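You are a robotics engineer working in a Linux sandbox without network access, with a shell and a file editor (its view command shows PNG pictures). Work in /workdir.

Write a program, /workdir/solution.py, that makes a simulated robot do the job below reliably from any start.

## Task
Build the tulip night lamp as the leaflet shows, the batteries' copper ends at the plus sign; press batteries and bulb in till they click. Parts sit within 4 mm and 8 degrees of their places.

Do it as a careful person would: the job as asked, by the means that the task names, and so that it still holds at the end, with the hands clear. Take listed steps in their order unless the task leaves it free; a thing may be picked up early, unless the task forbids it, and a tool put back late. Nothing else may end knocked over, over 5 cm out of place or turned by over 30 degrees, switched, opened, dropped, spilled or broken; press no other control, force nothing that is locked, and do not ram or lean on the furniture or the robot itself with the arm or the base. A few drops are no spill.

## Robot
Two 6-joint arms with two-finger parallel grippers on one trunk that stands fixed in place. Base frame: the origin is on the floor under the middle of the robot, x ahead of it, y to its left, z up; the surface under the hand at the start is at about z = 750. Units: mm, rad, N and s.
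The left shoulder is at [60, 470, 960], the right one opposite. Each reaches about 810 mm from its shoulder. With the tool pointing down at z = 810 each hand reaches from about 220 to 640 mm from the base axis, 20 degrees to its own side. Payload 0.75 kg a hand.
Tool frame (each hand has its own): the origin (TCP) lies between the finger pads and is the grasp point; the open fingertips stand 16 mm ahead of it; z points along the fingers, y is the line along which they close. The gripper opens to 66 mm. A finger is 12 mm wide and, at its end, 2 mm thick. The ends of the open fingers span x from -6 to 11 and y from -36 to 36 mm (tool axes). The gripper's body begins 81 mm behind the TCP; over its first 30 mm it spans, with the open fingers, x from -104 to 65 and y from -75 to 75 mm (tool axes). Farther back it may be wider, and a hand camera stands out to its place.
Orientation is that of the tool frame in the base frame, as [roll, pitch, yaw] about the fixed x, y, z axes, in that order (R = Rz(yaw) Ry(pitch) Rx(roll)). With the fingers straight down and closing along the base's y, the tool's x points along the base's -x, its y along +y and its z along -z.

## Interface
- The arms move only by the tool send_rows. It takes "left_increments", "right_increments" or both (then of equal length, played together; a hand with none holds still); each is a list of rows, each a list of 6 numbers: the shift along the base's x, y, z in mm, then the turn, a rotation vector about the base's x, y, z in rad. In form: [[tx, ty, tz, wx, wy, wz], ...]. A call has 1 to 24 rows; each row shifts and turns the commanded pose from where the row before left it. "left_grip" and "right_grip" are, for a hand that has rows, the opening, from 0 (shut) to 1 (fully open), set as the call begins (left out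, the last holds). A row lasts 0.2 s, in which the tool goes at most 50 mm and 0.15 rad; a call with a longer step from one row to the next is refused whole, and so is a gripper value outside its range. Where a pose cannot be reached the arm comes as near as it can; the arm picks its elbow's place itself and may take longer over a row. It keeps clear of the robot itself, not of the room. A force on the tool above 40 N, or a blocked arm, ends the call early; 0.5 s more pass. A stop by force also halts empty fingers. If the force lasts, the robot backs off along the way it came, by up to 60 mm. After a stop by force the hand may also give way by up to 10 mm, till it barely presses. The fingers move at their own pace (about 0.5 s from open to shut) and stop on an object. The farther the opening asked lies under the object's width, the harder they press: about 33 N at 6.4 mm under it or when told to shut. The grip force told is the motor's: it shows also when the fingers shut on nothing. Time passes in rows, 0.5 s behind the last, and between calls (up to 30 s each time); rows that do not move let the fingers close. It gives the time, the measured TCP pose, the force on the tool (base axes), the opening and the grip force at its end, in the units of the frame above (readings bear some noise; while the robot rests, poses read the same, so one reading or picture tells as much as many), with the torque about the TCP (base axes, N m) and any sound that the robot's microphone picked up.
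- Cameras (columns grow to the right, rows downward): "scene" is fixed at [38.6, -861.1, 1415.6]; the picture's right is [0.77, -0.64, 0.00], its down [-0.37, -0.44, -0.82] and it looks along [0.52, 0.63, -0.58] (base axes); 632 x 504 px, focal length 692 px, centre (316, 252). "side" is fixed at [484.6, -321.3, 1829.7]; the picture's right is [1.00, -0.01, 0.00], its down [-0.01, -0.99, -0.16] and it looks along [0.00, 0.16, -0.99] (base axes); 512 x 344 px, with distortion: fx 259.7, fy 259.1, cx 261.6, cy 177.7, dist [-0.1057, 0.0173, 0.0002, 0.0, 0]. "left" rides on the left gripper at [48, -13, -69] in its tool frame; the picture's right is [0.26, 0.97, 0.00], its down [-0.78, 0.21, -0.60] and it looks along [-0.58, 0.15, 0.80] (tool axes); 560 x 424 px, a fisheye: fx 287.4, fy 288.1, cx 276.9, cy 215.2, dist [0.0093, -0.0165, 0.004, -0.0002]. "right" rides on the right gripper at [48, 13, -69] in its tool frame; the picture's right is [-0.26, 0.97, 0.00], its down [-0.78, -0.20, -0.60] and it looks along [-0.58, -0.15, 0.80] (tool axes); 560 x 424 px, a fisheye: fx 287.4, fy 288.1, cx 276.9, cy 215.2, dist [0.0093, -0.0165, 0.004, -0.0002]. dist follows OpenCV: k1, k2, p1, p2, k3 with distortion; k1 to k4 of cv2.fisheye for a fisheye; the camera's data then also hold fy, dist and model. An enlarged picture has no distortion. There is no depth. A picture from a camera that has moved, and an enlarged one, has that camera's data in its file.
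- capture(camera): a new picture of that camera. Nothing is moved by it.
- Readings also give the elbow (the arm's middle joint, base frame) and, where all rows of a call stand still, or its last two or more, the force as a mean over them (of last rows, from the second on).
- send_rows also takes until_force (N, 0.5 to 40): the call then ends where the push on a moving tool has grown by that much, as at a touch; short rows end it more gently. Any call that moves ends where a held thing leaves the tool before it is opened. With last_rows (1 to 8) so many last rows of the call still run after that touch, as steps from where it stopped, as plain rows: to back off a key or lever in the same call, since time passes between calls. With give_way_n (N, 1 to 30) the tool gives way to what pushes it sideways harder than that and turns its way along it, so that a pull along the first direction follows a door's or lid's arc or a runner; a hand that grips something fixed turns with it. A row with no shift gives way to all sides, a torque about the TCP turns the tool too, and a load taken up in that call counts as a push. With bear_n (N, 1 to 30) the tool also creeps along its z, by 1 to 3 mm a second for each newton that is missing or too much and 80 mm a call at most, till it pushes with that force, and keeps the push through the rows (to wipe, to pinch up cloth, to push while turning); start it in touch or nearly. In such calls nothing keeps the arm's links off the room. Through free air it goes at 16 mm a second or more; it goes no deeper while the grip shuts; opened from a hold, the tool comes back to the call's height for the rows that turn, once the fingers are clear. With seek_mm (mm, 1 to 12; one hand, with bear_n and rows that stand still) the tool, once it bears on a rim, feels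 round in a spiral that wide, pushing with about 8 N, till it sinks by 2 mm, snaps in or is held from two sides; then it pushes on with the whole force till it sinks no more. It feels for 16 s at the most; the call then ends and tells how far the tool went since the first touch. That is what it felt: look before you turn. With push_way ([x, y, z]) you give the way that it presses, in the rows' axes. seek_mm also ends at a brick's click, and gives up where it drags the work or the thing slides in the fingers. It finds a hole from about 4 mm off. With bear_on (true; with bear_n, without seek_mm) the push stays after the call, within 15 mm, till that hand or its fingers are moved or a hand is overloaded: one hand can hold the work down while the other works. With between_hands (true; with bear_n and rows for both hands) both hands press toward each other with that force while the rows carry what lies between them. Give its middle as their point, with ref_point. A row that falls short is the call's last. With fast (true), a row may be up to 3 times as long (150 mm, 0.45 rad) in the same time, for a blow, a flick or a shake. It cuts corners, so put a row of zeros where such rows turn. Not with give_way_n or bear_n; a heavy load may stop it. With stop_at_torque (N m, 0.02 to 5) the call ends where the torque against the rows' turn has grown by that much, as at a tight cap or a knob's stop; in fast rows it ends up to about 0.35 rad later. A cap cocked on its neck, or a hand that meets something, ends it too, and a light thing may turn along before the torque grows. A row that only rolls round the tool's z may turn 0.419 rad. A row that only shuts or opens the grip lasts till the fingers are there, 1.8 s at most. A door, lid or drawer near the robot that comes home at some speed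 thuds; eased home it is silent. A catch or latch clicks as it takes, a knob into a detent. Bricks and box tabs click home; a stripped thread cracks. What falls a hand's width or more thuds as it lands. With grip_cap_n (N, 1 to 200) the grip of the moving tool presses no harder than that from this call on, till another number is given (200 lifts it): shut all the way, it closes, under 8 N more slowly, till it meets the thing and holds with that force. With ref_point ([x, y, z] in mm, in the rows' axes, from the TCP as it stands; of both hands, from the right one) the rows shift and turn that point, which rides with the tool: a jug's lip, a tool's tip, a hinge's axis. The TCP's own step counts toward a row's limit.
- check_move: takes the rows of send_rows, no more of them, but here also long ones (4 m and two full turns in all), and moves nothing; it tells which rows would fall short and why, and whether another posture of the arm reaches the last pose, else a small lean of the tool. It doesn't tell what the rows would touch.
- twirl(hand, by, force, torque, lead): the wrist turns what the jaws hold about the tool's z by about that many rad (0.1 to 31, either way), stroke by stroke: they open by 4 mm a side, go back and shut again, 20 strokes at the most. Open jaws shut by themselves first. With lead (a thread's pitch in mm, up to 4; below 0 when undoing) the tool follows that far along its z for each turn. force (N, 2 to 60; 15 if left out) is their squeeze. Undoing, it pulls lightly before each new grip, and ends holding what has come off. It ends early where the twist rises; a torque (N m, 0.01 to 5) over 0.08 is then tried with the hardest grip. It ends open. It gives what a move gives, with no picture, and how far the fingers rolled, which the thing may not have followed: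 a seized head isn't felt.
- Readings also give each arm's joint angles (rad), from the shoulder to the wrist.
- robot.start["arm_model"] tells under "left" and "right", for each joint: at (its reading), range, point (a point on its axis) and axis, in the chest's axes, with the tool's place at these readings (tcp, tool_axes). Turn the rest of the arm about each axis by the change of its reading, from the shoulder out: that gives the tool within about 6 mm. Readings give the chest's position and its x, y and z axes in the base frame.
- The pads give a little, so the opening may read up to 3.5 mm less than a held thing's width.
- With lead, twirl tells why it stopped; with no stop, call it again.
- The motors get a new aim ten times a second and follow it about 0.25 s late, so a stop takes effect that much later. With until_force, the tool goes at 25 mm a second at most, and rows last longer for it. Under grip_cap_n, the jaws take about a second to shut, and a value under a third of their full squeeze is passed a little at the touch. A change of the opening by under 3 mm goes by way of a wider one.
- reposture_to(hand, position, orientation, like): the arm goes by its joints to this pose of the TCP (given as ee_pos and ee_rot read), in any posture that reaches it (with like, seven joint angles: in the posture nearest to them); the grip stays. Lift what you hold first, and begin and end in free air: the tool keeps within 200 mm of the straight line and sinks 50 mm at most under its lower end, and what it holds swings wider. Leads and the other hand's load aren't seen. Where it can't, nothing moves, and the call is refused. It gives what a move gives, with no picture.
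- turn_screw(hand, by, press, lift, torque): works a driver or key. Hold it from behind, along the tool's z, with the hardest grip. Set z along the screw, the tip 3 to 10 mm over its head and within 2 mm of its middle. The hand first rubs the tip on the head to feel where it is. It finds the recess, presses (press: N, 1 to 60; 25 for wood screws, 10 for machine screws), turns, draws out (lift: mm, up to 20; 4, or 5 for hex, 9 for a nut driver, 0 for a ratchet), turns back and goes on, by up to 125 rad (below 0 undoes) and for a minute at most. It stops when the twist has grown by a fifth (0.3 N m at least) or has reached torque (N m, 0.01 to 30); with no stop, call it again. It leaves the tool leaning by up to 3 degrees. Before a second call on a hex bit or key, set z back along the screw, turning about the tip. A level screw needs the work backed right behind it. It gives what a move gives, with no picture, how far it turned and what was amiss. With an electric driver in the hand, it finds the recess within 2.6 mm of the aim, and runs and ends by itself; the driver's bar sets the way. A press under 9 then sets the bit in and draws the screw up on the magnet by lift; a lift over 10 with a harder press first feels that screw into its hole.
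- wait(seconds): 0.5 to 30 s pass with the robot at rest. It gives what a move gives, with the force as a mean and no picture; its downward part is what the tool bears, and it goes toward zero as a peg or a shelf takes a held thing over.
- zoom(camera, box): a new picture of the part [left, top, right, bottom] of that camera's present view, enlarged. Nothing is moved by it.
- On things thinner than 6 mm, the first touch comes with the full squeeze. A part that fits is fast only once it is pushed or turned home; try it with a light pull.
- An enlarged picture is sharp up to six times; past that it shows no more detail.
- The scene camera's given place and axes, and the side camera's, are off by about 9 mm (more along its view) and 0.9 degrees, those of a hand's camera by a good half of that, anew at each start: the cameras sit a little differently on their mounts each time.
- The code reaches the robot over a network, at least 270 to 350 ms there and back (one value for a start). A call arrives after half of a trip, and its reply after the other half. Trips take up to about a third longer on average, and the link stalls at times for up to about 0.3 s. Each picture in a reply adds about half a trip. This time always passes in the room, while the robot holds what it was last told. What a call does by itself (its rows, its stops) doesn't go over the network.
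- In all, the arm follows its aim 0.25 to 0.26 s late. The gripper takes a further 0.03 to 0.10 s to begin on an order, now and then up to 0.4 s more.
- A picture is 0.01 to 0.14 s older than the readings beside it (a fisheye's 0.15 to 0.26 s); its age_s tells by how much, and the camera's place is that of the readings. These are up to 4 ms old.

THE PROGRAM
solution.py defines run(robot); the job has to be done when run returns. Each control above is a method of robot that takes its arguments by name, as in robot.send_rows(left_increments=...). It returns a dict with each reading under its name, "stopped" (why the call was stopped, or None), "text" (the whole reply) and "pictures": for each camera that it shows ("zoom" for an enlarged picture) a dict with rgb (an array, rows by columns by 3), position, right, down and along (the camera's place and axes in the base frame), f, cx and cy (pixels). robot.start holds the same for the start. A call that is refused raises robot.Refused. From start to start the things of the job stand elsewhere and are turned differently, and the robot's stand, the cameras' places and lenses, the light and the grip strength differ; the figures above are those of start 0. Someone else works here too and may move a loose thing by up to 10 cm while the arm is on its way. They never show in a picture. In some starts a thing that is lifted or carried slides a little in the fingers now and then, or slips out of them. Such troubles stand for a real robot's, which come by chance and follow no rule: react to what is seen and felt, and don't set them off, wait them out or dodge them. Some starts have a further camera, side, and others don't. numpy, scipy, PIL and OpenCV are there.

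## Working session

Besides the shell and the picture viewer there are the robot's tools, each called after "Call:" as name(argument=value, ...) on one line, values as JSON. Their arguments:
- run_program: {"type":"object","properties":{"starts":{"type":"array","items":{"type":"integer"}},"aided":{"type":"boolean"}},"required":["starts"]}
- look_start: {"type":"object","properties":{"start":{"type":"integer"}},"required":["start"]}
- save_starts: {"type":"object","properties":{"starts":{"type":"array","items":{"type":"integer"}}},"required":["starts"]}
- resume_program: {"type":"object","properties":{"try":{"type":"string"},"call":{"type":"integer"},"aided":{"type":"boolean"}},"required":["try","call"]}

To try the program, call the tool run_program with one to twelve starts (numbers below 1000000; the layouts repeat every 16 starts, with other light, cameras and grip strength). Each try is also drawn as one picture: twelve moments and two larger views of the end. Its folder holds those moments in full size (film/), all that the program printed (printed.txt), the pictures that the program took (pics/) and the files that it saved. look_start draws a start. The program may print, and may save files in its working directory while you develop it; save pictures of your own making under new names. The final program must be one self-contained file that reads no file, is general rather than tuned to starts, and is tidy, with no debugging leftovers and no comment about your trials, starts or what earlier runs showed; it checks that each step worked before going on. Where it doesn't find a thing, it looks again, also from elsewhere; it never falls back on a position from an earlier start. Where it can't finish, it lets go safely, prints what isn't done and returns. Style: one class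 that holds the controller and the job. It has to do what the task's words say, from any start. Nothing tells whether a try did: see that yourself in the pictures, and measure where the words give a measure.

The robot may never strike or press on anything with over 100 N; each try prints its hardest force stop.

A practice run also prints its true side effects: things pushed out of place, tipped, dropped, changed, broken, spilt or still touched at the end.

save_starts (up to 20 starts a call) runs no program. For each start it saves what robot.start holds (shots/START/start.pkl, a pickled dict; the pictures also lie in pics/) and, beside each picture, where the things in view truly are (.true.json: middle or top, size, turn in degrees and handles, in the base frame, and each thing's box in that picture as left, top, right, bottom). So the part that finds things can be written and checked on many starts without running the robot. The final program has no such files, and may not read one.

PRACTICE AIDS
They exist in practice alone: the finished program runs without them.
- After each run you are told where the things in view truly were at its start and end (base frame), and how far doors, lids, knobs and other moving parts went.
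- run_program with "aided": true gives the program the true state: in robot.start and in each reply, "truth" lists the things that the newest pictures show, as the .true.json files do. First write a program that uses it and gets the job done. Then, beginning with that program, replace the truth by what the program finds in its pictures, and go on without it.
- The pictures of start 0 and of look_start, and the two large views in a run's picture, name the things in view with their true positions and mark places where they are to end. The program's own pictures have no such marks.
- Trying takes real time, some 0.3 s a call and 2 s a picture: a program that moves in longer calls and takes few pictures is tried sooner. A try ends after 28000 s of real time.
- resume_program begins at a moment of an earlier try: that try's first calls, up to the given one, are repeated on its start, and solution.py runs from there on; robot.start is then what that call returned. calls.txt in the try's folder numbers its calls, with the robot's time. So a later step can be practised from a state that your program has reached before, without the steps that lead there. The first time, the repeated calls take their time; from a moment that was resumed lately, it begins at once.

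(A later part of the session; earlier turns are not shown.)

```bash
cd /workdir && cat trace.py build.py ed.py dev.py v1.py; ls runs | tail -30
```

```text
import pickle, time, traceback
np.set_printoptions(precision=1,suppress=True,linewidth=200,legacy='1.25')
KIND={'wooden lamp foot':'foot','green moss deck':'deck','pink chenille tulip':'tulip','clear dome':'dome','pink bow ring':'ring','teal battery':'battery','plug-in bulb':'bulb','tulip board':'board'}
LOG=open('log.txt','w'); MAXFINDS=7; MAXSURVEY=26
DEG=np.array([1,1,1,57.3,57.3,57.3])
class Spy:
    def __init__(s,robot): s.r=robot; s.start=robot.start; s.Refused=robot.Refused; s.n=0; s.truth=robot.start.get('truth',[]); s.clock=0
    def __getattr__(s,k):
        def call(**a):
            r=getattr(s.r,k)(**a); s.n+=1; s.clock=r.get('clock',s.clock)
            if r.get('pictures') and 'truth' in r: s.truth=r['truth']
            return r
        return call
def drawn(r,i=0,size=360):
    v,e=r.scaled[i],r.edges[i]; k=max(1,int(900/v.tone.shape[0]))
    im=cv2.resize((255*(np.clip(v.tone,0,255)/255)**.8).astype(np.uint8),None,fx=k,fy=k,interpolation=cv2.INTER_CUBIC)
    if e is None: return cv2.resize(im,(size,size))
    uv=pixels_of(v,apply(shifted(r.T,r.slips[i]),e.points))
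    c=((uv.min(0)+uv.max(0))/2*k); q=max(np.ptp(uv,axis=0).max()*k*.7,30); z=size/2/q
    im=cv2.warpAffine(im,np.array([[z,0,size/2-c[0]*z],[0,z,size/2-c[1]*z]]),(size,size),flags=cv2.INTER_LINEAR)
    for p,g in zip(uv,e.good): cv2.circle(im,tuple(int(round(x)) for x in (((p+.5)*k-.5)-c)*z+size/2),1,(0,255,255) if g else (255,0,0),-1)
    return im
Base=LampBuilder
class Dev(Base):
    def __init__(s,robot):
        s.spy=Spy(robot); global RESUME; RESUME=None
        if robot.start['clock']>1:
            import glob
            q=np.r_[joints_read('right',robot.start),joints_read('left',robot.start)]
            c=[(np.abs(np.concatenate([a['q'] for a in pickle.load(open(f,'rb'))['arms']])-q).max(),-int(f.split('/')[3][:3]),f) for f in glob.glob('/workdir/runs/*/state_*.pkl') if int(f.split('/')[3][:3])>=15]
            RESUME=min(c,key=lambda x:(round(x[0],3),x[1]))[2]; print(RESUME,min(c)[0],file=LOG)
        if RESUME: s.spy.start=dict(robot.start,pictures=pickle.load(open('/workdir/shots/0/start.pkl','rb'))['pictures'])
        s.views=[]; s.k=0; Base.__init__(s,s.spy); Dev.me=s
    def say(s,*a): print('[%d %.0fs]'%(s.spy.n,s.spy.clock),*a,flush=True,file=LOG)
    def versus(s,kind,T):
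        c=apply(T,SHAPES[kind].middle); t=[t for t in s.spy.truth if KIND.get(t['name'])==kind.replace('lamp','foot')]
        if not t: return ''
        t=min(t,key=lambda t:np.linalg.norm(t['centre']-c)); return 'vs %s'%(c-t['centre'])
    def save(s,tag,r):
        s.k+=1; im=drawn(r); cv2.putText(im,'%d %s %.2f'%(s.spy.n,tag,r.share),(4,14),0,.5,(255,255,0)); cv2.imwrite('f%03d_%03d_%s.jpg'%(s.spy.n,s.k,tag.replace(' ','_')),im[...,::-1])
    def trace(s,tag,*a):
        if tag=='send':
            arm,rows=a; r=s.reply; rest=r['text']
            snd=[l for l in rest.split('\n') if 'heard' in l.lower()]
            if r['stopped'] or snd: s.say('  !',arm.name,str(r['stopped'])[:90],r.get('heard'),'F',np.array(r[arm.name+'_force']))
            if getattr(s,'loud',0): s.say('    mv',arm.name[0],np.sum(rows,0)*DEG,'->',s.tool(arm)[:3,3],'F',np.array(r[arm.name+'_force']),'gap %.1f'%arm.gap)
        elif tag=='look':
            v=a[0]; s.views.append(dict(n=s.spy.n,hand=v.arm.name,q=v.q,T=v.T,gap=v.arm.gap,error=v.arm.error,truth=s.spy.truth,things=[(t.kind,t.T) for t in s.things],held=[(a.name,a.held) for a in s.arms if a.load]))
        elif tag=='fit':
            why,t,r=a; s.say('fit',why,t.kind,'%.2f'%r.share,'moved',step_between(t.T,r.T)*DEG,s.versus(t.kind,r.T)); s.save(why+' '+t.kind,r)
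        elif tag=='landmark': s.say(tag,a[0],[('%.2f'%r.share,r.T[:3,3]) for r,v in a[1]])
        elif tag=='candidates':
            s.say(tag,a[0],[('%.2f'%r.share,apply(r.T,SHAPES[a[0]].middle)) for r in a[1]])
            for r in a[1][:STOCK.get(a[0],1)+1]: s.save('cand '+a[0],r)
        elif tag=='plan':
            t,p=a; s.say('plan',t.kind,t.T[:3,3],p.arm.name,'cost %.1f'%p.cost,'final' if p.final else 'via %s'%p.goal[:3,3],'lean %.0f'%np.degrees(np.arctan2(-p.hold.T[2,0],-p.hold.T[2,2])),'gap %.0f'%p.gap)
        else: s.say(tag,*[round(float(x),2) if isinstance(x,(float,np.floating)) else x for x in a])
    def take_stock(s):
        if RESUME: return s.restore()
        Base.take_stock(s)
        for a in s.arms: s.say(a.name,a.error*([57.3]*6+[1]*3+[57.3]*3+[1]*3))
        s.say('things',' '.join('%s%s'%(t.kind,t.T[:3,3].round()) for t in s.things)); s.say('cpu',time.process_time())
    def pick(s,*a):
        s.loud=1; r=Base.pick(s,*a); s.loud=0; s.say('picked',r); return r
    def place(s,*a):
        s.loud=1; r=Base.place(s,*a); s.loud=0; s.say('placed',r); return r
    def install(s,t,*a):
        done=[d for d in getattr(s,'done',[]) if d.kind==t.kind]
        if done:
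            s.done=[d for d in s.done if d is not done[0]]; s.lamp.append(done[0]); return
        s.dump(); s.finds=0; s.say('=== install',t.kind)
        return Base.install(s,t,*a)
    def find(s,t):
        s.finds=getattr(s,'finds',0)+1
        if s.finds>MAXFINDS: raise Exception('dev abort')
        return Base.find(s,t)
    def survey(s,arms):
        for v in Base.survey(s,arms):
            s.surveys=getattr(s,'surveys',0)+1
            if s.surveys>MAXSURVEY: raise Exception('dev abort')
            yield v
    def dump(s):
        pickle.dump(dict(arms=[{k:v for k,v in vars(a).items() if k not in('other','load')} for a in s.arms],rng=s.random,things=[(t.kind,t.T,([i for i,p in enumerate(s.lamp) if t is p]+[0])[0]) for t in s.things]),open('state_%03d.pkl'%s.spy.n,'wb'))
    def restore(s):
        st=pickle.load(open(RESUME,'rb')); s.spy.n=int(RESUME[-7:-4]); s.random=st['rng']
        for a,d in zip(s.arms,st['arms']): vars(a).update(d)
        s.read(s.spy.start); s.things=[new_thing(k,T) for k,T,_ in st['things']]; s.foot=(s.of_kind('foot')+s.of_kind('lamp'))[0]; s.board=s.of_kind('board')[0]; s.lamp=[s.foot]; s.floor=TABLE+12
        s.foot.kind,s.foot.shape='foot',SHAPES['foot']
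        s.done=[t for i,t in sorted(((x[2],t) for x,t in zip(st['things'],s.things) if x[2]),key=lambda p:p[0])]
LampBuilder=Dev
plain=run
def run(robot):
    try: plain(robot)
    except Exception: print(traceback.format_exc()[-60:]); traceback.print_exc(file=LOG)
    Dev.me.say('end cpu',time.process_time()); pickle.dump(Dev.me.views,open('views.pkl','wb'))
import glob,sys
def source(skip=()):
    return '\n'.join(open(f).read().rstrip('\n')+'\n' for f in sorted(glob.glob('/workdir/src/*.py')) if not any(s in f for s in skip))
def load():
    import types
    m=types.ModuleType('S'); src=source(); open('/workdir/pics/S.py','w').write(src); exec(compile(src,'/workdir/pics/S.py','exec'),m.__dict__); return m
if __name__=='__main__':
    src=source()
    if len(sys.argv)>1: src+='\n\n'+'\n'.join(open(f).read() for f in sys.argv[1:])
    open('/workdir/solution.py','w').write(src)
import re
def rep(f,a,b,n=1):
    f='/workdir/src/'+f if '/' not in f and f[1]=='_' else f
    s=open(f).read(); assert s.count(a)>=1,('missing',a[:60]); assert n!=1 or s.count(a)==1,('many',a[:60]); open(f,'w').write(s.replace(a,b))
def fn(f,name,new):
    """replace a def (any indent) by new text ('' deletes)"""
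    f='/workdir/src/'+f if '/' not in f and f[1]=='_' else f
    L=open(f).read().split('\n'); i=[k for k,l in enumerate(L) if re.match(r'\s*def %s\('%name,l)]; assert len(i)==1,(name,i); i=i[0]
    ind=len(L[i])-len(L[i].lstrip()); j=i+1
    while j<len(L) and (not L[j].strip() or len(L[j])-len(L[j].lstrip())>ind): j+=1
    if new.strip():
        while not L[j-1].strip(): j-=1
        L[i:j]=new.strip('\n').split('\n')
    else: L[i:j]=[]
    open(f,'w').write('\n'.join(L))
import build, pickle, numpy as np, cv2, time, sys
from PIL import Image
S=build.load(); globals().update({k:v for k,v in S.__dict__.items() if not k.startswith('__')})
np.set_printoptions(precision=2,suppress=True,linewidth=200,legacy='1.25')
def mkview(p,mask=None,T=None):
    m=np.zeros(p['rgb'].shape[:2],np.float32) if mask is None else mask.astype(np.float32)
    return Record(lens=lens_of(p),T=camera_of(p) if T is None else T,tone=cv2.GaussianBlur(p['rgb'].astype(np.float32),(0,0),.6),mask=m,rgb=p['rgb'])
def draw(v,edges,T=None,k=1,crop=None):
    im=cv2.resize((255*(np.clip(v.tone,0,255)/255)**.8).astype(np.uint8),None,fx=k,fy=k,interpolation=cv2.INTER_CUBIC)
    if edges is None: return im
    uv=pixels_of(v,apply(T,edges.points))
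    for p,g in zip(uv,edges.good): cv2.circle(im,tuple(int(round(x)) for x in (p+.5)*k-.5),1,(0,255,255) if g else (255,0,0),-1)
    if crop:
        c=((uv.min(0)+uv.max(0))/2*k); r=max(np.ptp(uv,axis=0).max()*k*.6,30)
        im=cv2.warpAffine(im,np.array([[crop/2/r,0,crop/2-c[0]*crop/2/r],[0,crop/2/r,crop/2-c[1]*crop/2/r]]),(crop,crop),flags=cv2.INTER_AREA)
    return im
def sheet(ims,cols,name='pics/m.png'):
    h=max(i.shape[0] for i in ims); w=max(i.shape[1] for i in ims); M=np.zeros(((len(ims)+cols-1)//cols*h,cols*w,3),np.uint8)
    for k,i in enumerate(ims): M[k//cols*h:k//cols*h+i.shape[0],k%cols*w:k%cols*w+i.shape[1]]=i
    Image.fromarray(M).save(name)
def tune(make,par,free,cases,spreads,rounds=3,reaches=(3,2,2),minshare=.6):
    """cases: list of [views,T]; refines parameters of make(**par)"""
    from scipy.spatial import cKDTree
    for it in range(rounds):
        shape=make(**par); alts=[make(**{**par,k:par[k]+.02}) for k in free]; H=np.eye(len(free))*.5; b=np.zeros(len(free)); sh=[]
        for c in cases:
            f=fit(c[0],shape,c[1],reaches,spreads); c[1]=f.T; sh.append(f.share)
            Hc=np.zeros((6+len(free),)*2); bc=np.zeros(6+len(free)); Hc[:6,:6]=np.diag(1/np.array(spreads,float)**2)
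            for v,e,s in zip(c[0],f.edges,f.shares):
                if e is None or s<minshare: continue
                r,J=misfit(v,e,f.T); eye=apply(inv(f.T),v.T[:3,3]); cols=[]
                for a in alts:
                    P=outline(a,eye)[0]; d,i=cKDTree(P).query(e.points); cols.append(((P[i]-e.points)*J[:,:3]).sum(1)/.02*(d<.1))
                J=np.c_[J,np.array(cols).T]; w=np.minimum(3*e.worth,1)/(1+r**2)**2; Hc+=J.T@(J*w[:,None]); bc+=J.T@(w*r)
            g=Hc[6:,:6]@np.linalg.inv(Hc[:6,:6]); H+=Hc[6:,6:]-g@Hc[:6,6:]; b+=bc[6:]-g@bc[:6]
        x=np.linalg.solve(H,b)
        for k,d in zip(free,x): par[k]=round(par[k]+float(np.clip(d,-1,1)),2)
        print('share %.2f'%np.mean(sh),{k:par[k] for k in free})
    return par

import json,glob
def loadpic(f):
    p=json.load(open(f[:-4]+'.json')); p['rgb']=np.array(Image.open(f).convert('RGB')); return p
class Fake:
    def __init__(s,start): s.start=start
def builder(start):
    return LampBuilder(Fake(pickle.load(open(f'shots/{start}/start.pkl','rb'))))
def review(b,hand,p):
    arm=b.arms[hand]; arm.q=inverse(hand,camera_of(p)@inv(arm.mount))
    class R:
        def zoom(s,**k): return dict(pictures=dict(zoom=p))
        def capture(s,**k): return dict(pictures={hand:p})
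    b.robot=R(); return b.look(hand) if 'model' in p else b.look(hand,np.zeros(3),10)
def show(v,shape,T,k=1,crop=None,others=()):
    f=fit([v],shape,T,FINEST,[1e-3]*3+[1e-5]*3,others=others); return draw(v,f.edges[0],T,k,crop)
def rect(v,T,xr,yr,k=10,grid=5):
    xs=np.arange(xr[0],xr[1],1/k); ys=np.arange(yr[1],yr[0],-1/k)
    uv=pixels_of(v,apply(T,np.stack(np.broadcast_arrays(xs[None],ys[:,None],0.),-1))).astype(np.float32)
    im=(255*(np.clip(cv2.remap(v.tone,uv[...,0],uv[...,1],cv2.INTER_CUBIC),0,255)/255.)**.8).astype(np.uint8)
    for x in range(int(np.ceil(xr[0]/grid))*grid,int(xr[1]),grid):
        for y in range(int(np.ceil(yr[0]/grid))*grid,int(yr[1]),grid):
            cv2.drawMarker(im,(int(round((x-xr[0])*k)),int(round((yr[1]-y)*k))),(0,255,255) if x%(2*grid)==0 and y%(2*grid)==0 else (0,100,255),cv2.MARKER_CROSS,5,1)
        if x%(2*grid)==0: cv2.putText(im,str(x),(int((x-xr[0])*k)-6,10),0,0.4,(255,255,0))
    for y in range(int(np.ceil(yr[0]/2/grid))*2*grid,int(yr[1]),2*grid): cv2.putText(im,str(y),(0,int((yr[1]-y)*k)+3),0,0.4,(255,255,0))
    return im
def side(v,T):
    a=T[:3,2]; n=v.T[:3,3]-T[:3,3]; n=unit(n-a*(n@a)); return pose(np.stack([np.cross(a,n),a,n],1),T[:3,3])
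def drawfit(r,i,size=400):
    v,e=r.scaled[i],r.edges[i]
    return draw(v,e,shifted(r.T,r.slips[i]),max(1,int(900/v.tone.shape[0])),size) if e is not None else np.zeros((size,size,3),np.uint8)
def tune(make,par,free,cases,spreads,rounds=3,error=1.5,play=.7):
    from scipy.spatial import cKDTree
    for it in range(rounds):
        shape=make(**par); alts=[make(**{**par,k:par[k]+.02}) for k in free]; n=len(free); H=np.eye(n)*2.; b=np.zeros(n); sh=[]
        for c in cases:
            f=fit(c[0],shape,c[1],error,spreads,play=play); c[1]=f.T; sh+=f.shares; m=len(c[0])
            Hc=np.zeros((n+6+3*m,)*2); bc=np.zeros(n+6+3*m); Hc[n:n+6,n:n+6]=np.diag(1/np.array(spreads,float)**2); Hc[n+6:,n+6:]=np.eye(3*m)/play**2*10
            for i,(v,e) in enumerate(zip(f.scaled,f.edges)):
                if e is None or f.shares[i]<.3: continue
                T=shifted(f.T,f.slips[i]); r,J=misfit(v,e,T); eye=apply(inv(T),v.T[:3,3]); A=np.zeros((len(r),n+6+3*m))
                for j,a in enumerate(alts):
                    P=outline(a,eye)[0]; d,k=cKDTree(P).query(e.points); A[:,j]=((P[k]-e.points)*J[:,:3]).sum(1)/.02*(d<.1)
                A[:,n:n+6]=J; A[:,n+6+3*i:n+9+3*i]=J[:,:3]; bc[n+6+3*i:n+9+3*i]-=f.T[:3,:3].T@f.slips[i]/play**2*10
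                w=np.minimum(3*e.worth,1)/(1+(r/2.5)**2)**2; Hc+=A.T@(A*w[:,None]); bc+=A.T@(w*r)
            g=Hc[:n,n:]@np.linalg.inv(Hc[n:,n:]); H+=Hc[:n,:n]-g@Hc[n:,:n]; b+=bc[:n]-g@bc[n:]
        for k,d in zip(free,np.linalg.solve(H,b)): par[k]=round(par[k]+float(np.clip(d,-1,1)),2)
    print(np.round(sh,2),{k:par[k] for k in free})
    return par

def runview(run,n,S=None):
    """the view of look call n in a traced run"""
    V=pickle.load(open(f'runs/{run}/views.pkl','rb')); i=[k for k,v in enumerate(V) if v['n']==n][0]; r=V[i]
    f=[f for f in sorted(glob.glob(f'runs/{run}/pics/*.png')) if '/000_' not in f][i-len(V)]; p=loadpic(f); p0=loadpic(sorted(glob.glob(f'runs/*_start{run.split("start")[1]}/pics/000_{r["hand"]}.png'))[-1])
    v=Record(lens=lens_of(p),T=r['T'],tints={},tone=cv2.GaussianBlur(p['rgb']*colour_gains(p0['rgb']),(0,0),.6),rec=r,arm=sys.intern(r['hand']),q=r['q'],rgb=p['rgb'],whole='model' in p)
    tool=forward(SHOULDERS[r['hand']]+r['error'][12:],r['q']+r['error'][:6]); v.tool=tool
    m=finger_mask(lens_of(p0),inv(tool)@v.T,r['gap'],p0['rgb'].shape[:2])
    if not v.whole:
        grid=np.stack(np.meshgrid(np.arange(560),np.arange(560)),-1); m=sample(m,project(lens_of(p0),rays_of(v,grid)@v.T[:3,:3]),1.)
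    v.mask=m; return v
from dev import *
run=sys.argv[1]; ims=[]
for n in map(int,sys.argv[2:]):
    im=cv2.resize(runview(run,n).rgb,(400,400)); cv2.putText(im,str(n),(4,14),0,.5,(255,255,0)); ims.append(im)
sheet(ims,4)
018_start11
019_start11
020_start11
021_start16
021_start17
021_start19
021_start20
021_start21
021_start22
021_start24
021_start25
021_start26
021_start29
021_start30
021_start31
022_start19
022_start21
022_start26
023_start32
023_start33
023_start34
023_start36
023_start37
023_start38
023_start39
023_start40
023_start42
023_start45
023_start46
023_start47
```

```bash
cd /workdir && for s in 40 38 39 34 36 37 46; do echo "=== $s"; grep -v ' mv ' runs/023_start$s/log.txt | grep -E '!|plan|picked|placed|seated|checked|lost|slid|end cpu|install' | cut -c1-150; done | head -330
```

```text
=== 40
[88 225s] === install battery
[93 244s] plan battery [452.7 176.7 754.7] left cost 16.1 via [420.  30. 765.] lean -75 gap 20
[102 267s] picked False
[106 278s] plan battery [451.4 176.8 754.5] left cost 16.6 via [ 375.3 -119.4  757. ] lean -60 gap 20
[110 293s] picked False
[114 304s] plan battery [451.5 176.9 755. ] left cost 16.1 via [420.  30. 765.] lean 75 gap 20
[123 326s] picked False
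[127 340s] plan battery [455.9 178.5 756.3] left cost 11.2 via [ 375.3 -119.4  757. ] lean -60 gap 20
[136 367s] picked False
[140 380s] plan battery [454.3 175.5 756.7] left cost 16.1 via [420.  30. 765.] lean 60 gap 20
[152 412s] picked True
[169 439s] seated True 2.85 1.05 False
[171 444s] placed True
[176 461s] plan battery [420.   28.3 763.3] right cost 7.2 final lean -60 gap 26
[188 490s] picked True
[199 521s]   ! right None snap F [-2.5 -3.2 10. ]
[200 522s] seated True 1.37 1.0 True
[202 527s] placed True
[203 527s] checked True 2.39 0.93
[203 527s] === install battery
[207 539s] plan battery [ 372.1 -188.5  756.7] right cost 0.4 final lean 90 gap 26
[219 567s] picked True
[232 595s]   ! right None snap F [ 1.6  0.  11.5]
[233 596s] seated True 0.55 0.14 True
[235 600s] placed True
[236 600s] checked True 2.19 0.29
[236 600s] === install deck
[238 607s] plan deck [ 417.  -406.4  759.3] right cost 0.2 final lean 12 gap 66
[248 626s] picked True
[261 652s] seated True 2.11 0.84 False
[263 660s] placed True
[264 660s] checked True 2.02 0.47
[264 660s] === install bulb
[270 682s] plan bulb [519.8 -33.9 753.8] right cost 38.7 via [ 353.2 -120.   755.2] lean 110 gap 28
[273 692s] picked False
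[278 710s] plan bulb [524.  -38.6 754. ] right cost 31.3 via [ 386.9 -139.5  755.2] lean 130 gap 55
[290 734s] fit slid bulb 0.66 moved [ -5.2   3.7   6.3 -21.5   8.9  -1.2] vs [-2.6  4.8 -5.1]
[290 734s] picked True
[293 748s] fit slid bulb 0.73 moved [ 1.  -5.7 -4.7 12.3 14.1 -8. ] vs [ 0.2 -2.5 -1.8]
[303 766s] seated True 2.07 0.53 False
[305 772s] placed True
[309 783s] plan bulb [ 384.2 -136.4  754.4] right cost 1.1 final lean 65 gap 28
[318 802s] picked True
[330 827s]   ! right None snap F [-3.1 -1.   7.5]
[331 829s] seated True 0.77 0.65 True
[333 834s] placed True
[334 834s] checked True 0.61 2.08
[334 834s] === install tulip
[341 856s] plan tulip [477.5 109.9 754.7] right cost 5.3 final lean 55 gap 36
[354 885s] picked True
[368 910s] seated True 1.92 0.67 False
[370 916s] placed True
[371 916s] checked None 0.2 0.01
[375 930s] === install tulip
[380 946s] plan tulip [479.5  33.  755.1] right cost 0.8 final lean 35 gap 36
[391 970s] picked True
[405 994s] seated True 1.73 0.55 False
[407 1000s] placed True
[408 1000s] checked True 1.85 3.22
[408 1000s] === install tulip
[418 1023s] plan tulip [478.9 -41.8 755.2] right cost 0.1 final lean 25 gap 36
[428 1042s] fit slid tulip 0.93 moved [ 2.   1.6  0.1  1.1 -1.7  0.3] vs [-3.   0.5 -2.9]
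[428 1042s] picked True
[444 1070s] seated True 2.17 1.08 False
[446 1076s] placed True
[447 1076s] checked True 1.25 2.49
[447 1076s] === install dome
[449 1083s] plan dome [ 531.1 -591.6  759.2] right cost 0.0 final lean 22 gap 36
[459 1102s] picked True
[485 1145s] seated True 1.49 0.12 False
[487 1150s] placed True
[488 1150s] checked True 0.99 0.22
[488 1150s] === install ring
[493 1170s] plan ring [356.6 103.8 756.6] right cost 4.5 final lean 30 gap 39
[500 1187s]   ! right stopped in row 6 (right hand): the held thing left the tool; the commanded pose is now the None F [-1.7 -5.   1.1]
[503 1191s] picked True
[517 1217s] seated True 1.68 1.51 False
[519 1224s] placed True
[520 1224s] checked True 1.11 1.02
[521 1228s] end cpu 260.364265164
=== 38
[85 194s] === install battery
[91 216s] plan battery [419.5 224.1 757.4] left cost 11.9 via [375.3  89.4 765. ] lean 90 gap 26
[100 235s] picked True
[111 255s] seated True 1.05 0.98 False
[113 261s] placed True
[118 274s] plan battery [375.8  89.2 765.2] right cost 6.6 final lean -60 gap 20
[130 304s] picked True
[146 340s]   ! right None snap F [ 2.5  1.2 16.6]
[147 341s] seated True 0.64 0.47 True
[149 344s] placed True
[150 344s] checked True 0.52 1.15
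[150 344s] === install battery
[155 362s] plan battery [580.1 -16.9 756.6] right cost 16.9 via [ 331.  -150.6  757. ] lean -45 gap 53
[157 374s]   ! right stopped in row 5 (right hand): the force on the tool passed its limit at 40 N (the reading None F [-3.2 -1.2 -0.9]
[158 376s] picked False
[166 394s] plan battery [609.1  -4.1 758.7] left cost 16.2 via [ 331.  -150.6  757. ] lean 135 gap 26
[182 429s] picked True
[196 458s] seated True 4.83 1.59 False
[198 464s] placed True
[203 481s] plan battery [ 336.3 -153.2  757.8] right cost 1.0 final lean -90 gap 26
[213 499s] picked True
[225 525s]   ! right None snap F [-8.7 -4.8 10.3]
[226 526s] seated True 1.18 0.53 True
[228 530s] placed True
[229 530s] checked True 0.89 0.23
[229 530s] === install deck
[231 536s] plan deck [ 584.  -362.3  755.3] right cost 0.0 final lean 12 gap 66
[240 552s] picked True
[254 580s] seated True 2.04 0.68 False
[256 588s] placed True
[257 588s] checked True 2.05 0.21
[257 588s] === install bulb
[261 604s] plan bulb [398.1  32.9 763.7] right cost 6.6 final lean 75 gap 28
[270 623s] picked True
[285 654s]   ! right None snap F [ 0.3  0.9 11.6]
[286 655s] seated True 0.84 0.52 True
[288 659s] placed True
[289 659s] checked True 0.4 0.42
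[289 659s] === install tulip
[295 677s] plan tulip [430.   92.8 757.6] right cost 1.3 final lean 45 gap 36
[305 696s] picked True
[317 716s] seated True 16.89 1.69 False
[331 737s] seated True 14.89 0.44 False
[352 785s] seated True 17.19 0.45 False
[363 800s] seated True 17.2 1.03 False
[375 828s] placed False
[380 844s] plan tulip [373.7 238.3 763.1] right cost 7.8 final lean 45 gap 30
[395 871s] picked True
[411 902s] seated True 2.67 0.91 False
[413 908s] placed True
[414 908s] checked True 1.89 2.34
[414 908s] === install tulip
[418 920s] plan tulip [435.2  17.6 757. ] right cost 0.1 final lean 25 gap 36
[430 946s] picked True
[444 970s] seated True 2.05 1.64 False
[446 975s] placed True
[447 975s] checked True 1.11 2.41
[447 975s] === install tulip
[451 989s] plan tulip [440.3 -57.1 756.6] right cost 0.0 final lean 25 gap 36
[466 1017s] picked True
[480 1040s] seated True 2.17 1.42 False
[482 1045s] placed True
[483 1045s] checked True 1.55 1.99
[483 1045s] === install dome
[485 1052s] plan dome [ 389.1 -520.5  757.3] right cost 0.5 final lean 32 gap 36
[496 1073s] picked True
[499 1082s] fit slid dome 0.91 moved [  0.9  -0.8 -12.5  -0.3  -0.5   0. ] vs [-6.  -5.2  0.4]
[520 1114s] seated True 1.98 0.72 False
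[522 1118s] placed True
[523 1118s] checked True 0.85 0.3
[523 1118s] === install ring
[528 1134s] plan ring [ 408.4 -158.5  750.8] right cost 1.6 final lean -15 gap 39
[536 1153s]   ! right stopped in row 6 (right hand): the held thing left the tool; the commanded pose is now the None F [3.3 1.9 2.7]
[539 1160s] picked False
[543 1171s] plan ring [ 410.1 -157.6  750.5] right cost 3.1 final lean -15 gap 33
[553 1194s]   ! right stopped in row 5 (right hand): the held thing left the tool; the commanded pose is now the None F [1.4 2.1 1.4]
[553 1194s] lost ring [ 410.4 -154.4  750.1]
[555 1197s] picked False
[559 1208s] plan ring [ 410.1 -154.2  750.8] right cost 3.6 final lean -15 gap 39
[568 1229s]   ! right stopped in row 5 (right hand): the held thing left the tool; the commanded pose is now the None F [3.6 3.5 3.8]
[570 1233s]   ! right stopped in row 6 (right hand): the held thing left the tool; the commanded pose is now the None F [2.8 1.6 1.5]
[570 1233s] lost ring [ 411.3 -154.8  750. ]
[572 1237s] picked False
[576 1249s] plan ring [ 411.8 -154.4  750.5] right cost 5.1 final lean -15 gap 33
[585 1271s]   ! right stopped in row 4 (right hand): the held thing left the tool; the commanded pose is now the None F [2.8 2.8 1.5]
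[585 1271s] lost ring [ 413.7 -153.1  750.2]
[587 1274s] picked False
[591 1286s] plan ring [ 415.8 -150.3  750.8] right cost 5.4 final lean 30 gap 49
[602 1314s] fit slid ring 0.18 moved [ -1.4  -4.  -18.6 -12.7 -13.8   1.2] vs [-7.4 -3.9 27. ]
[603 1322s] lost ring [ 415.4 -148.6  750.1]
[606 1328s] picked False
[611 1342s] plan ring [ 415.5 -152.   751.3] right cost 5.8 final lean -15 gap 39
[618 1356s]   ! right stopped in row 5 (right hand): the held thing left the tool; the commanded pose is now the None F [3.5 2.4 2.8]
[621 1360s] picked True
[646 1407s] seated True 0.34 0.2 False
[648 1414s] placed True
[649 1414s] checked True 0.84 0.49
[651 1422s] end cpu 245.616835646
=== 39
[77 189s] === install battery
[86 213s] plan battery [411.6 358.7 757. ] left cost 10.4 via [445.7   0.6 757. ] lean -75 gap 26
[97 235s] picked True
[109 258s] seated True 0.69 0.57 False
[111 262s] placed True
[115 272s] plan battery [447.   -0.3 756.8] right cost 6.8 final lean -90 gap 20
[128 305s] picked True
[142 333s]   ! right None snap F [-2.4 -1.9 13.8]
[143 334s] seated True 0.33 0.33 True
[145 338s] placed True
[146 338s] checked True 0.86 1.15
[146 338s] === install battery
[151 357s] plan battery [282.8  -9.  767.2] right cost 0.4 final lean -90 gap 26
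[160 375s] picked True
[171 401s]   ! right None snap F [-4.6 -4.3 10.6]
[172 402s] seated True 1.29 0.73 True
[174 406s] placed True
[175 406s] checked True 0.64 0.82
[175 406s] === install deck
[177 412s] plan deck [ 325.5 -340.7  759.1] right cost 0.3 final lean 12 gap 66
[187 429s] picked True
[201 460s] seated True 2.12 0.64 False
[203 467s] placed True
[204 467s] checked True 2.1 1.56
[204 467s] === install bulb
[208 481s] plan bulb [ 351.5 -211.2  751.6] right cost 1.0 final lean 55 gap 28
[219 510s] picked True
[232 537s]   ! right None snap F [ 0.6 -2.8  8.4]
[233 539s] seated True 1.26 0.6 True
[235 543s] placed True
[236 543s] checked True 0.9 1.17
[236 543s] === install tulip
[241 561s] plan tulip [340.1 111.7 759.2] right cost 0.3 final lean 35 gap 36
[254 588s] picked True
[258 598s] fit slid tulip 0.91 moved [ 2.1  1.9  0.1  1.8 -1.9  0. ] vs [ 0.  -7.6 -0.2]
[271 618s] seated True 2.28 0.05 False
[273 623s] placed True
[274 623s] checked True 1.23 3.45
[274 623s] === install tulip
[278 638s] plan tulip [338.8  36.4 758.3] right cost 0.0 final lean 25 gap 36
[288 659s] picked True
[302 682s] seated True 2.12 0.83 False
[304 688s] placed True
[305 688s] checked True 0.71 0.57
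[305 688s] === install tulip
[309 702s] plan tulip [336.7 -38.6 758.3] right cost 0.2 final lean 25 gap 36
[321 727s] picked True
[337 758s] seated True 2.02 0.81 False
[339 763s] placed True
[340 763s] checked True 0.59 2.6
[340 763s] === install dome
[342 768s] plan dome [ 543.8 -312.2  749.6] right cost 0.0 final lean 22 gap 36
[352 786s] picked True
[381 832s] seated True 1.23 0.36 False
[383 837s] placed True
[384 837s] checked True 1.01 0.48
[384 837s] === install ring
[389 855s] plan ring [ 344.5 -135.   752.1] right cost 0.8 final lean -15 gap 39
[396 872s]   ! right stopped in row 6 (right hand): the held thing left the tool; the commanded pose is now the None F [-1.5 -0.4  0.4]
[399 876s] picked True
[419 915s] seated True 1.04 1.57 False
[421 920s] placed True
[422 920s] checked True 0.78 0.61
[423 926s] end cpu 189.172655789
=== 34
[84 248s] === install battery
[89 264s] plan battery [406.1 241.  757.7] left cost 4.4 via [382.   29.4 765. ] lean 90 gap 26
[99 283s] picked True
[110 304s] seated True 5.97 3.31 False
[112 309s] placed True
[117 322s] plan battery [379.3  29.4 765.3] right cost 1.0 final lean -75 gap 26
[129 349s] picked True
[143 380s]   ! right None snap F [ 1.8 -1.  10. ]
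[144 381s] seated True 0.84 0.55 True
[146 385s] placed True
[147 385s] checked True 0.61 0.92
[147 385s] === install battery
[153 404s] plan battery [404.7 170.6 764. ] left cost 4.6 via [382.   29.4 765. ] lean 90 gap 26
[164 431s] picked True
[177 452s] seated True 1.78 0.93 False
[179 459s] placed True
[184 474s] plan battery [380.9  28.2 765.6] right cost 1.0 final lean -75 gap 26
[195 501s] picked True
[208 530s]   ! right None snap F [ 4.9  2.8 10.6]
[209 532s] seated True 0.45 0.33 True
[211 536s] placed True
[212 536s] checked True 1.93 0.66
[212 536s] === install deck
[214 541s] plan deck [ 453.6 -371.4  759. ] right cost 0.1 final lean 12 gap 66
[223 558s] picked True
[234 578s] seated True 2.1 0.28 False
[236 585s] placed True
[237 585s] checked True 2.07 0.62
[237 585s] === install bulb
[242 601s] plan bulb [ 565.7 -335.2  754.8] right cost 3.6 final lean 90 gap 28
[252 623s] picked True
[264 651s]   ! right None snap F [-0.2  0.4  8.5]
[265 652s] seated True 1.16 0.77 True
[267 656s] placed True
[268 656s] checked True 2.1 0.71
[268 656s] === install tulip
[274 678s] plan tulip [454.9 112.7 758. ] right cost 3.8 final lean 55 gap 36
[287 703s] picked True
[300 729s] seated True 1.54 0.72 False
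[302 734s] placed True
[303 734s] checked True 2.75 2.28
[303 734s] === install tulip
[307 747s] plan tulip [459.7  37.3 756.7] right cost 0.5 final lean 35 gap 36
[319 768s] picked True
[333 792s] seated True 1.45 0.67 False
[335 799s] placed True
[336 799s] checked True 0.7 3.48
[336 799s] === install tulip
[340 811s] plan tulip [463.1 -37.5 757.3] right cost 0.1 final lean 25 gap 36
[351 831s] picked True
[365 854s] seated True 2.29 0.57 False
[367 859s] placed True
[368 859s] checked True 0.72 2.13
[368 859s] === install dome
[370 866s] plan dome [ 443.5 -524.2  758.1] right cost 0.0 final lean 22 gap 36
[380 883s] picked True
[416 942s] seated True 1.49 0.13 False
[418 947s] placed True
[419 947s] checked True 1.24 0.3
[419 947s] === install ring
[424 964s] plan ring [ 348.2 -156.6  751.5] right cost 3.3 final lean -0 gap 49
[436 992s] picked True
[453 1022s] seated True 3.13 2.21 False
[455 1028s] placed True
[456 1028s] checked True 0.91 1.16
[457 1033s] end cpu 242.187111588
=== 36
[63 165s] === install battery
[68 184s] plan battery [279.2 215.8 765.4] left cost 6.9 via [379.1 -59.4 757. ] lean -75 gap 26
[78 208s] picked True
[91 231s] seated True 3.39 0.47 False
[93 236s] placed True
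[98 252s] plan battery [387.7 -59.3 757.1] right cost 1.1 final lean -90 gap 26
[110 281s] picked True
[123 308s]   ! right None snap F [-2.5 -4.  14.5]
[124 310s] seated True 0.6 0.18 True
[126 313s] placed True
[127 313s] checked True 0.92 0.8
[127 313s] === install battery
[132 332s] plan battery [426.8  87.4 762.8] left cost 10.3 via [304.1  89.4 765. ] lean 90 gap 20
[142 357s] picked True
[153 379s] seated True 2.5 0.61 False
[155 383s] placed True
[159 395s] plan battery [303.9  90.4 765.1] right cost 3.5 final lean -60 gap 26
```

```bash
cd /workdir && awk '/=== install ring/{p=1} p' runs/023_start38/log.txt | cut -c1-170 | head -120
```

```text
[523 1118s] === install ring
[525 1125s] fit find ring 0.93 moved [ 1.   0.9 -1.4 -1.6 -0.  -0.1] vs [-4.7 -2.2  2.5]
[528 1134s] fit track ring 0.90 moved [-0.7 -0.3 -0.4  0.7 -0.2  0.3] vs [-5.4 -2.6  2.1]
[528 1134s] plan ring [ 408.4 -158.5  750.8] right cost 1.6 final lean -15 gap 39
[529 1141s]     mv r [-10.7 -22.7 -32.7  23.4  41.3  96.6] -> [ 413.1 -158.7  800.9] F [2.8 1.4 2.6] gap 39.2
[530 1141s] fit track ring 0.95 moved [ 0.3  0.  -0.1 -0.1 -0.1  0. ] vs [-5.1 -2.5  2. ]
[531 1145s]     mv r [-0.4  0.8 -7.   4.8 -4.4  0.4] -> [ 412.8 -157.9  791.5] F [2.4 1.8 2.2] gap 39.2
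[532 1146s]     mv r [-1.7  1.1 -4.2  0.   0.   0. ] -> [ 410.9 -156.3  787.9] F [2.3 2.5 2.5] gap 39.2
[533 1147s]     mv r [-0.6 -0.1 -9.8  0.   0.   0. ] -> [ 410.  -156.2  778.6] F [1.7 0.9 2.3] gap 39.2
[534 1148s]     mv r [ 0.3 -0.2 -5.2  0.   0.   0. ] -> [ 409.7 -156.2  773.2] F [2.  1.8 1.7] gap 39.2
[535 1150s]     mv r [ 0.7 -0.2 -5.   0.   0.   0. ] -> [ 408.4 -157.5  767.2] F [-2.  -1.1  2. ] gap 39.2
[536 1153s]   ! right stopped in row 6 (right hand): the held thing left the tool; the commanded pose is now the None F [3.3 1.9 2.7]
[536 1153s]     mv r [0. 0. 0. 0. 0. 0.] -> [ 409.2 -157.7  766.8] F [3.3 1.9 2.7] gap 26.2
[537 1156s]     mv r [0. 0. 0. 0. 0. 0.] -> [ 409.3 -157.8  766.8] F [-2.6 -1.5 -0.3] gap 33.6
[538 1158s]     mv r [0. 0. 0. 0. 0. 0.] -> [ 409.2 -158.1  766.9] F [0.7 0.8 0.4] gap 39.0
[539 1160s]     mv r [ 2.7  2.3 48.9  0.7 -0.8  0.2] -> [ 408.4 -159.   800.6] F [-0.9 -0.9 -4. ] gap 39.0
[539 1160s] picked False
[541 1163s] fit find ring 0.93 moved [ 1.5  0.9  0.9 -0.7  0.3  0.2] vs [-4.6 -2.5  2.8]
[543 1171s] fit track ring 0.89 moved [-0.1 -0.1 -1.1  0.9 -0.4  0.6] vs [-4.8 -2.6  1.8]
[543 1171s] plan ring [ 410.1 -157.6  750.5] right cost 3.1 final lean -15 gap 33
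[544 1178s]     mv r [  -8.4  -36.6  -56.5   -0.8  -34.9 -119.8] -> [ 416.8 -162.3  815. ] F [ 7.5  7.2 -2. ] gap 32.6
[545 1179s]     mv r [  -8.4  -36.6  -56.5   -0.8  -34.9 -119.8] -> [ 412.9 -160.4  801.1] F [2.  1.7 2.8] gap 32.6
[546 1179s] fit track ring 0.92 moved [ 0.1  0.4 -0.1 -0.1  0.1 -0.1] vs [-4.7 -2.2  1.7]
[547 1183s]     mv r [ 1.   4.1 -7.6  5.5  3.1 -2.2] -> [ 413.2 -157.5  791.3] F [-2.  -2.8  2.2] gap 32.6
[548 1185s]     mv r [ 2.1  0.   2.3 -0.  -0.8 -0. ] -> [ 416.7 -156.   794.5] F [2.3 2.1 1.4] gap 32.6
[549 1187s]     mv r [-4.3  0.6 -8.   0.   0.   0. ] -> [ 412.3 -154.6  786.9] F [2.7 2.4 3.6] gap 32.6
[550 1188s]     mv r [-0.6 -0.6 -9.5  0.   0.   0. ] -> [ 410.4 -155.6  777.1] F [2.4 1.6 2. ] gap 32.6
[551 1190s]     mv r [ 1.4  0.5 -9.2  0.   0.   0. ] -> [ 409.4 -156.3  766.7] F [-3.8 -3.7  5.1] gap 32.6
[552 1192s]     mv r [0. 0. 0. 0. 0. 0.] -> [ 408.4 -155.1  766.6] F [-0.1  2.1 10.4] gap 26.7
[553 1194s]   ! right stopped in row 5 (right hand): the held thing left the tool; the commanded pose is now the None F [1.4 2.1 1.4]
[553 1194s]     mv r [ 6.   5.3 62.8  1.4 -1.5  0.2] -> [ 410.6 -154.   791.6] F [1.4 2.1 1.4] gap 25.0
[553 1194s] lost ring [ 410.4 -154.4  750.1]
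[554 1195s]     mv r [0. 0. 0. 0. 0. 0.] -> [ 410.4 -154.2  790.6] F [-2.2 -2.   0.5] gap 32.9
[555 1197s]     mv r [ 2.4  2.  49.   0.7 -0.8  0.1] -> [ 407.3 -157.3  818.3] F [-1.  -1.1 -2.8] gap 32.9
[555 1197s] picked False
[557 1201s] fit find ring 0.96 moved [ 0.5 -0.1  0.9 -0.6  0.4 -3.8] vs [-4.8 -2.8  2.3]
[559 1208s] fit track ring 0.91 moved [-0.7  0.4 -0.3  0.4 -0.1  0.3] vs [-5.5 -2.4  2. ]
[559 1208s] plan ring [ 410.1 -154.2  750.8] right cost 3.6 final lean -15 gap 39
[560 1214s]     mv r [ -4.3   2.  -29.9 -32.2 -14.2 -89.4] -> [ 419.2 -153.9  803.2] F [2.1 1.2 0.9] gap 39.0
[561 1214s] fit track ring 0.93 moved [ 0.3 -0.2 -0.1 -0.   0.1 -0. ] vs [-5.2 -2.6  1.9]
[562 1218s]     mv r [-6.   1.1 -9.5  5.4  3.7 -2.3] -> [ 413.8 -153.7  792.4] F [3.  1.1 1.9] gap 39.0
[563 1220s]     mv r [-1.1  0.9 -6.   0.   0.   0. ] -> [ 410.7 -153.5  785. ] F [-1.4 -0.6  2.4] gap 39.0
[564 1222s]     mv r [ 3.8  0.   8.8  0.2 -0.2  0.1] -> [ 415.2 -152.8  795.3] F [0.6 0.3 2.6] gap 39.0
[565 1224s]     mv r [-2.3 -0.  -8.   0.   0.   0. ] -> [ 412.9 -152.4  787.5] F [3.3 1.7 3.1] gap 39.0
[566 1225s]     mv r [-0.8 -0.1 -9.7  0.   0.   0. ] -> [ 412.3 -152.7  777.6] F [2.4 1.9 2.3] gap 39.0
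[567 1226s]     mv r [-0.2  0.2 -9.5  0.   0.   0. ] -> [ 410.9 -153.2  767.7] F [-1.2 -1.3  2.3] gap 39.0
[568 1229s]   ! right stopped in row 5 (right hand): the held thing left the tool; the commanded pose is now the None F [3.6 3.5 3.8]
[568 1229s]     mv r [0. 0. 0. 0. 0. 0.] -> [ 411.9 -153.7  766.8] F [3.6 3.5 3.8] gap 26.0
[569 1231s]     mv r [0. 0. 0. 0. 0. 0.] -> [ 411.9 -153.8  766.8] F [3.3 3.2 2.8] gap 25.5
[570 1233s]   ! right stopped in row 6 (right hand): the held thing left the tool; the commanded pose is now the None F [2.8 1.6 1.5]
[570 1233s]     mv r [ 2.6  2.2 54.1  0.7 -0.8  0.1] -> [ 412.2 -153.6  803.3] F [2.8 1.6 1.5] gap 25.0
[570 1233s] lost ring [ 411.3 -154.8  750. ]
[571 1235s]     mv r [0. 0. 0. 0. 0. 0.] -> [ 412.1 -154.1  803.1] F [-3.2 -2.3  1. ] gap 39.1
[572 1237s]     mv r [ 2.2  1.9 49.1  0.7 -0.8  0.1] -> [ 409.8 -156.5  831.9] F [-1.2  0.2 -3.8] gap 39.1
[572 1237s] picked False
[574 1241s] fit find ring 0.95 moved [ 1.2  0.5  0.9 -0.1  0.1  0.5] vs [-4.2 -3.5  2.1]
[576 1249s] fit track ring 0.90 moved [-0.7 -0.1 -0.4  0.5 -0.2  0.3] vs [-4.9 -3.6  1.8]
[576 1249s] plan ring [ 411.8 -154.4  750.5] right cost 5.1 final lean -15 gap 33
[577 1256s]     mv r [  -3.6  -15.8  -29.6  -13.4  -33.  -129.3] -> [ 419.8 -150.4  818. ] F [ 6.8  8.8 -1.7] gap 33.4
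[578 1259s]     mv r [  -3.6  -15.8  -29.6  -13.4  -33.  -129.3] -> [ 417.5 -154.3  802.9] F [2.2 2.3 1.6] gap 33.4
[579 1259s] fit track ring 0.93 moved [ 0.2  0.1 -0.1 -0.1  0.1 -0. ] vs [-4.7 -3.5  1.7]
[580 1263s]     mv r [-1.7  0.7 -9.2  6.5  2.4 -1.9] -> [ 415.2 -153.3  792.1] F [3.1 0.7 2.3] gap 33.4
[581 1264s]     mv r [-0.9  0.6 -5.8  0.   0.   0. ] -> [ 413.9 -152.4  786.3] F [2.3 1.8 2.1] gap 33.4
[582 1265s]     mv r [-0.2  0.  -9.2  0.   0.   0. ] -> [ 413.6 -152.5  777.6] F [1.8 1.4 2.2] gap 33.4
[583 1267s]     mv r [ 0.1  0.1 -9.7  0.   0.   0. ] -> [ 412.8 -153.1  766.8] F [ 0.6 -0.6  6.1] gap 33.5
[584 1269s]     mv r [0. 0. 0. 0. 0. 0.] -> [ 413.6 -153.9  766.6] F [-1.4 -1.4  6.5] gap 25.1
[585 1271s]   ! right stopped in row 4 (right hand): the held thing left the tool; the commanded pose is now the None F [2.8 2.8 1.5]
[585 1271s]     mv r [ 5.9  5.3 63.   1.4 -1.5  0.2] -> [ 414.5 -152.3  780.5] F [2.8 2.8 1.5] gap 25.1
[585 1271s] lost ring [ 413.7 -153.1  750.2]
[586 1272s]     mv r [0. 0. 0. 0. 0. 0.] -> [ 414.6 -152.3  780.1] F [-2.3 -0.2  2.3] gap 32.9
[587 1274s]     mv r [ 2.5  2.1 49.2  0.7 -0.8  0.1] -> [ 411.3 -155.6  807.7] F [-1.3 -0.8 -2.6] gap 32.9
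[587 1274s] picked False
[589 1278s] fit find ring 0.84 moved [ 2.9  2.2  0.3 -0.7  0.2  3.2] vs [-4.3 -3.   1.8]
[591 1286s] fit track ring 0.92 moved [-0.8  0.6  0.3  0.2  0.1  0.3] vs [-5.1 -2.4  2.1]
[591 1286s] plan ring [ 415.8 -150.3  750.8] right cost 5.4 final lean 30 gap 49
[592 1292s]     mv r [  -0.1   19.2  -45.8  -11.2  -59.2 -171.4] -> [ 414.6 -172.9  855.3] F [-5.2 -6.6  0.3] gap 49.2
[593 1298s]     mv r [  -0.1   19.2  -45.8  -11.2  -59.2 -171.4] -> [ 425.4 -150.5  864.6] F [-0.1 -0.2  2.1] gap 49.2
[594 1300s]     mv r [  -0.1   19.2  -45.8  -11.2  -59.2 -171.4] -> [ 424.1 -147.1  807.1] F [-3.2 -4.7  2.2] gap 49.2
[595 1300s] fit track ring 0.85 moved [ 0.6 -0.8  1.  -0.2  0.1 -0. ] vs [-4.4 -3.2  3. ]
[596 1304s]     mv r [ -7.7  -1.4 -12.2   5.6  -0.1   1.4] -> [ 418.5 -144.5  796.6] F [1.3 1.8 0.9] gap 49.2
[597 1306s]     mv r [-1.5 -0.3 -6.5  0.   0.   0. ] -> [ 417.1 -145.5  790.4] F [1.7 2.2 1.3] gap 49.2
[598 1307s]     mv r [-0.8  0.8 -9.3  0.   0.   0. ] -> [ 415.7 -145.7  779.6] F [-0.1 -0.9  1.8] gap 49.2
[599 1308s]     mv r [ 0.7  1.  -7.7  0.   0.   0. ] -> [ 414.6 -147.   770.3] F [-4.6 -7.   2.6] gap 49.2
[600 1312s]     mv r [0. 0. 0. 0. 0. 0.] -> [ 415.3 -144.5  769.7] F [-0.7  0.3  1.6] gap 34.4
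[601 1314s]     mv r [ 4.   6.5 61.9  1.7 -1.  -0.2] -> [ 415.1 -143.6  812.7] F [ 0.8  0.8 -3. ] gap 38.8
[602 1314s] fit slid ring 0.18 moved [ -1.4  -4.  -18.6 -12.7 -13.8   1.2] vs [-7.4 -3.9 27. ]
[603 1322s]     mv r [0. 0. 0. 0. 0. 0.] -> [ 414.7 -141.5  815.9] F [-1.4 -1.7 -1.9] gap 0.1
[603 1322s] lost ring [ 415.4 -148.6  750.1]
[604 1325s]     mv r [0. 0. 0. 0. 0. 0.] -> [ 415.3 -141.   816.7] F [-0.9 -2.  -2.7] gap 33.9
[605 1326s]     mv r [0. 0. 0. 0. 0. 0.] -> [ 415.5 -140.7  817.1] F [ 0.9  1.3 -2.3] gap 48.6
[606 1328s]     mv r [-0.5 -0.6 40.1  0.   0.   0. ] -> [ 415.9 -141.7  851.7] F [-1.3 -1.3 -3.4] gap 48.6
[606 1328s] picked False
[608 1332s] fit find ring 0.87 moved [-1.2 -4.   0.5  0.5 -0.1  0.6] vs [-5.7 -3.6  1.9]
[611 1342s] fit track ring 0.92 moved [ 1.3  0.5  0.8 -0.4 -0.1 -0.1] vs [-4.4 -3.   2.6]
[611 1342s] plan ring [ 415.5 -152.   751.3] right cost 5.8 final lean -15 gap 39
[612 1346s]     mv r [ 27.8   3.  -36.1 -11.8  27.3 -35. ] -> [ 418.1 -152.9  803.2] F [2.1 2.  1.6] gap 39.1
[613 1346s] fit track ring 0.95 moved [-1.3 -0.3 -0.8 -0.2 -0.   0. ] vs [-5.7 -3.3  1.8]
[614 1350s]     mv r [-0.   1.2 -9.4  1.4  2.2  1.5] -> [ 418.7 -152.5  794. ] F [2.6 1.1 0.6] gap 39.1
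[615 1351s]     mv r [-2.2  2.1 -7.3  0.   0.   0. ] -> [ 415.7 -150.1  785.4] F [0.7 0.3 1.9] gap 39.1
[616 1352s]     mv r [ 0.2 -0.  -8.7  0.   0.   0. ] -> [ 415.5 -150.   776.9] F [0.2 0.6 1.6] gap 39.1
[617 1354s]     mv r [ 0.4 -0.2 -8.9  0.   0.   0. ] -> [ 415.5 -150.   767.6] F [-0.2  0.3  2.2] gap 39.1
[618 1356s]   ! right stopped in row 5 (right hand): the held thing left the tool; the commanded pose is now the None F [3.5 2.4 2.8]
[618 1356s]     mv r [0. 0. 0. 0. 0. 0.] -> [ 416.  -149.5  766.9] F [3.5 2.4 2.8] gap 25.4
[619 1358s]     mv r [0. 0. 0. 0. 0. 0.] -> [ 416.1 -149.7  766.9] F [2.6 2.9 2.2] gap 25.0
[620 1360s]     mv r [ 2.6  2.2 54.2  0.7 -0.8  0.1] -> [ 416.  -150.6  805.3] F [-1.6 -1.5 -4.4] gap 25.0
[621 1360s] fit held ring 0.89 moved [ 0.1  0.1  0.7 -0.5  0.6 -0.4] vs [-5.8 -3.2  1.8]
[621 1360s] picked True
[622 1367s]     mv r [138.5 -50.4 181.    7.2 -13.3 127.5] -> [ 499.7 -170.4 1021.7] F [-4.  -2.9 -0.2] gap 25.0
[623 1368s]     mv r [138.5 -50.4 181.    7.2 -13.3 127.5] -> [ 510.4 -177.1 1020.2] F [-2.8 -2.   0.4] gap 25.0
[624 1368s] fit track dome 0.86 moved [ 1.2 -0.6 -1.  -0.4  0.3  0. ] vs [-4.3 -5.  -1.5]
[624 1368s] fit held ring 0.86 moved [ 0.   0.  -0.1 -0.5 -0.1 -0.5] vs [-2.2 -2.6  5.2]
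[625 1375s]     mv r [ 51.  -19.2 -36.   -1.3 -11.1  47.3] -> [ 563.5 -197.4  979.7] F [12.7  8.   3.6] gap 25.0
[626 1377s]     mv r [ 51.  -19.2 -36.   -1.3 -11.1  47.3] -> [ 565.  -197.7  969.6] F [13.9  6.8  3.6] gap 25.0
[627 1380s]     mv r [-3.8  1.2 14.1  1.2 -3.8 -1.1] -> [ 561.8 -196.5  983.1] F [11.9  6.7  3.6] gap 25.0
[628 1381s]     mv r [-1.5  1.3 -3.2  0.   0.   0. ] -> [ 560.4 -195.   979.8] F [11.5  5.9  2.6] gap 25.0
[629 1381s] fit track dome 0.78 moved [-1.   0.6  1.7 -0.1 -0.1  0. ] vs [-5.3 -4.4  0.3]
[629 1381s] fit held ring 0.87 moved [-0.1  0.   0.   0.3  1.  -0. ] vs [-5.9 -4.9  2.5]
[630 1384s]     mv r [ -1.1  -0.9 -16.5  -1.    0.8  -0.2] -> [ 558.9 -197.   976.6] F [6.7 4.1 2.5] gap 25.0
[631 1386s]     mv r [-0.4  2.9 -3.4  0.   0.   0. ] -> [ 557.4 -193.6  974.5] F [2.1 0.4 0.4] gap 25.0
[632 1388s]     mv r [ 1.5 -2.5  7.6  0.3 -0.1 -0.4] -> [ 559.2 -196.8  983.7] F [5.  3.5 2.3] gap 25.0
```

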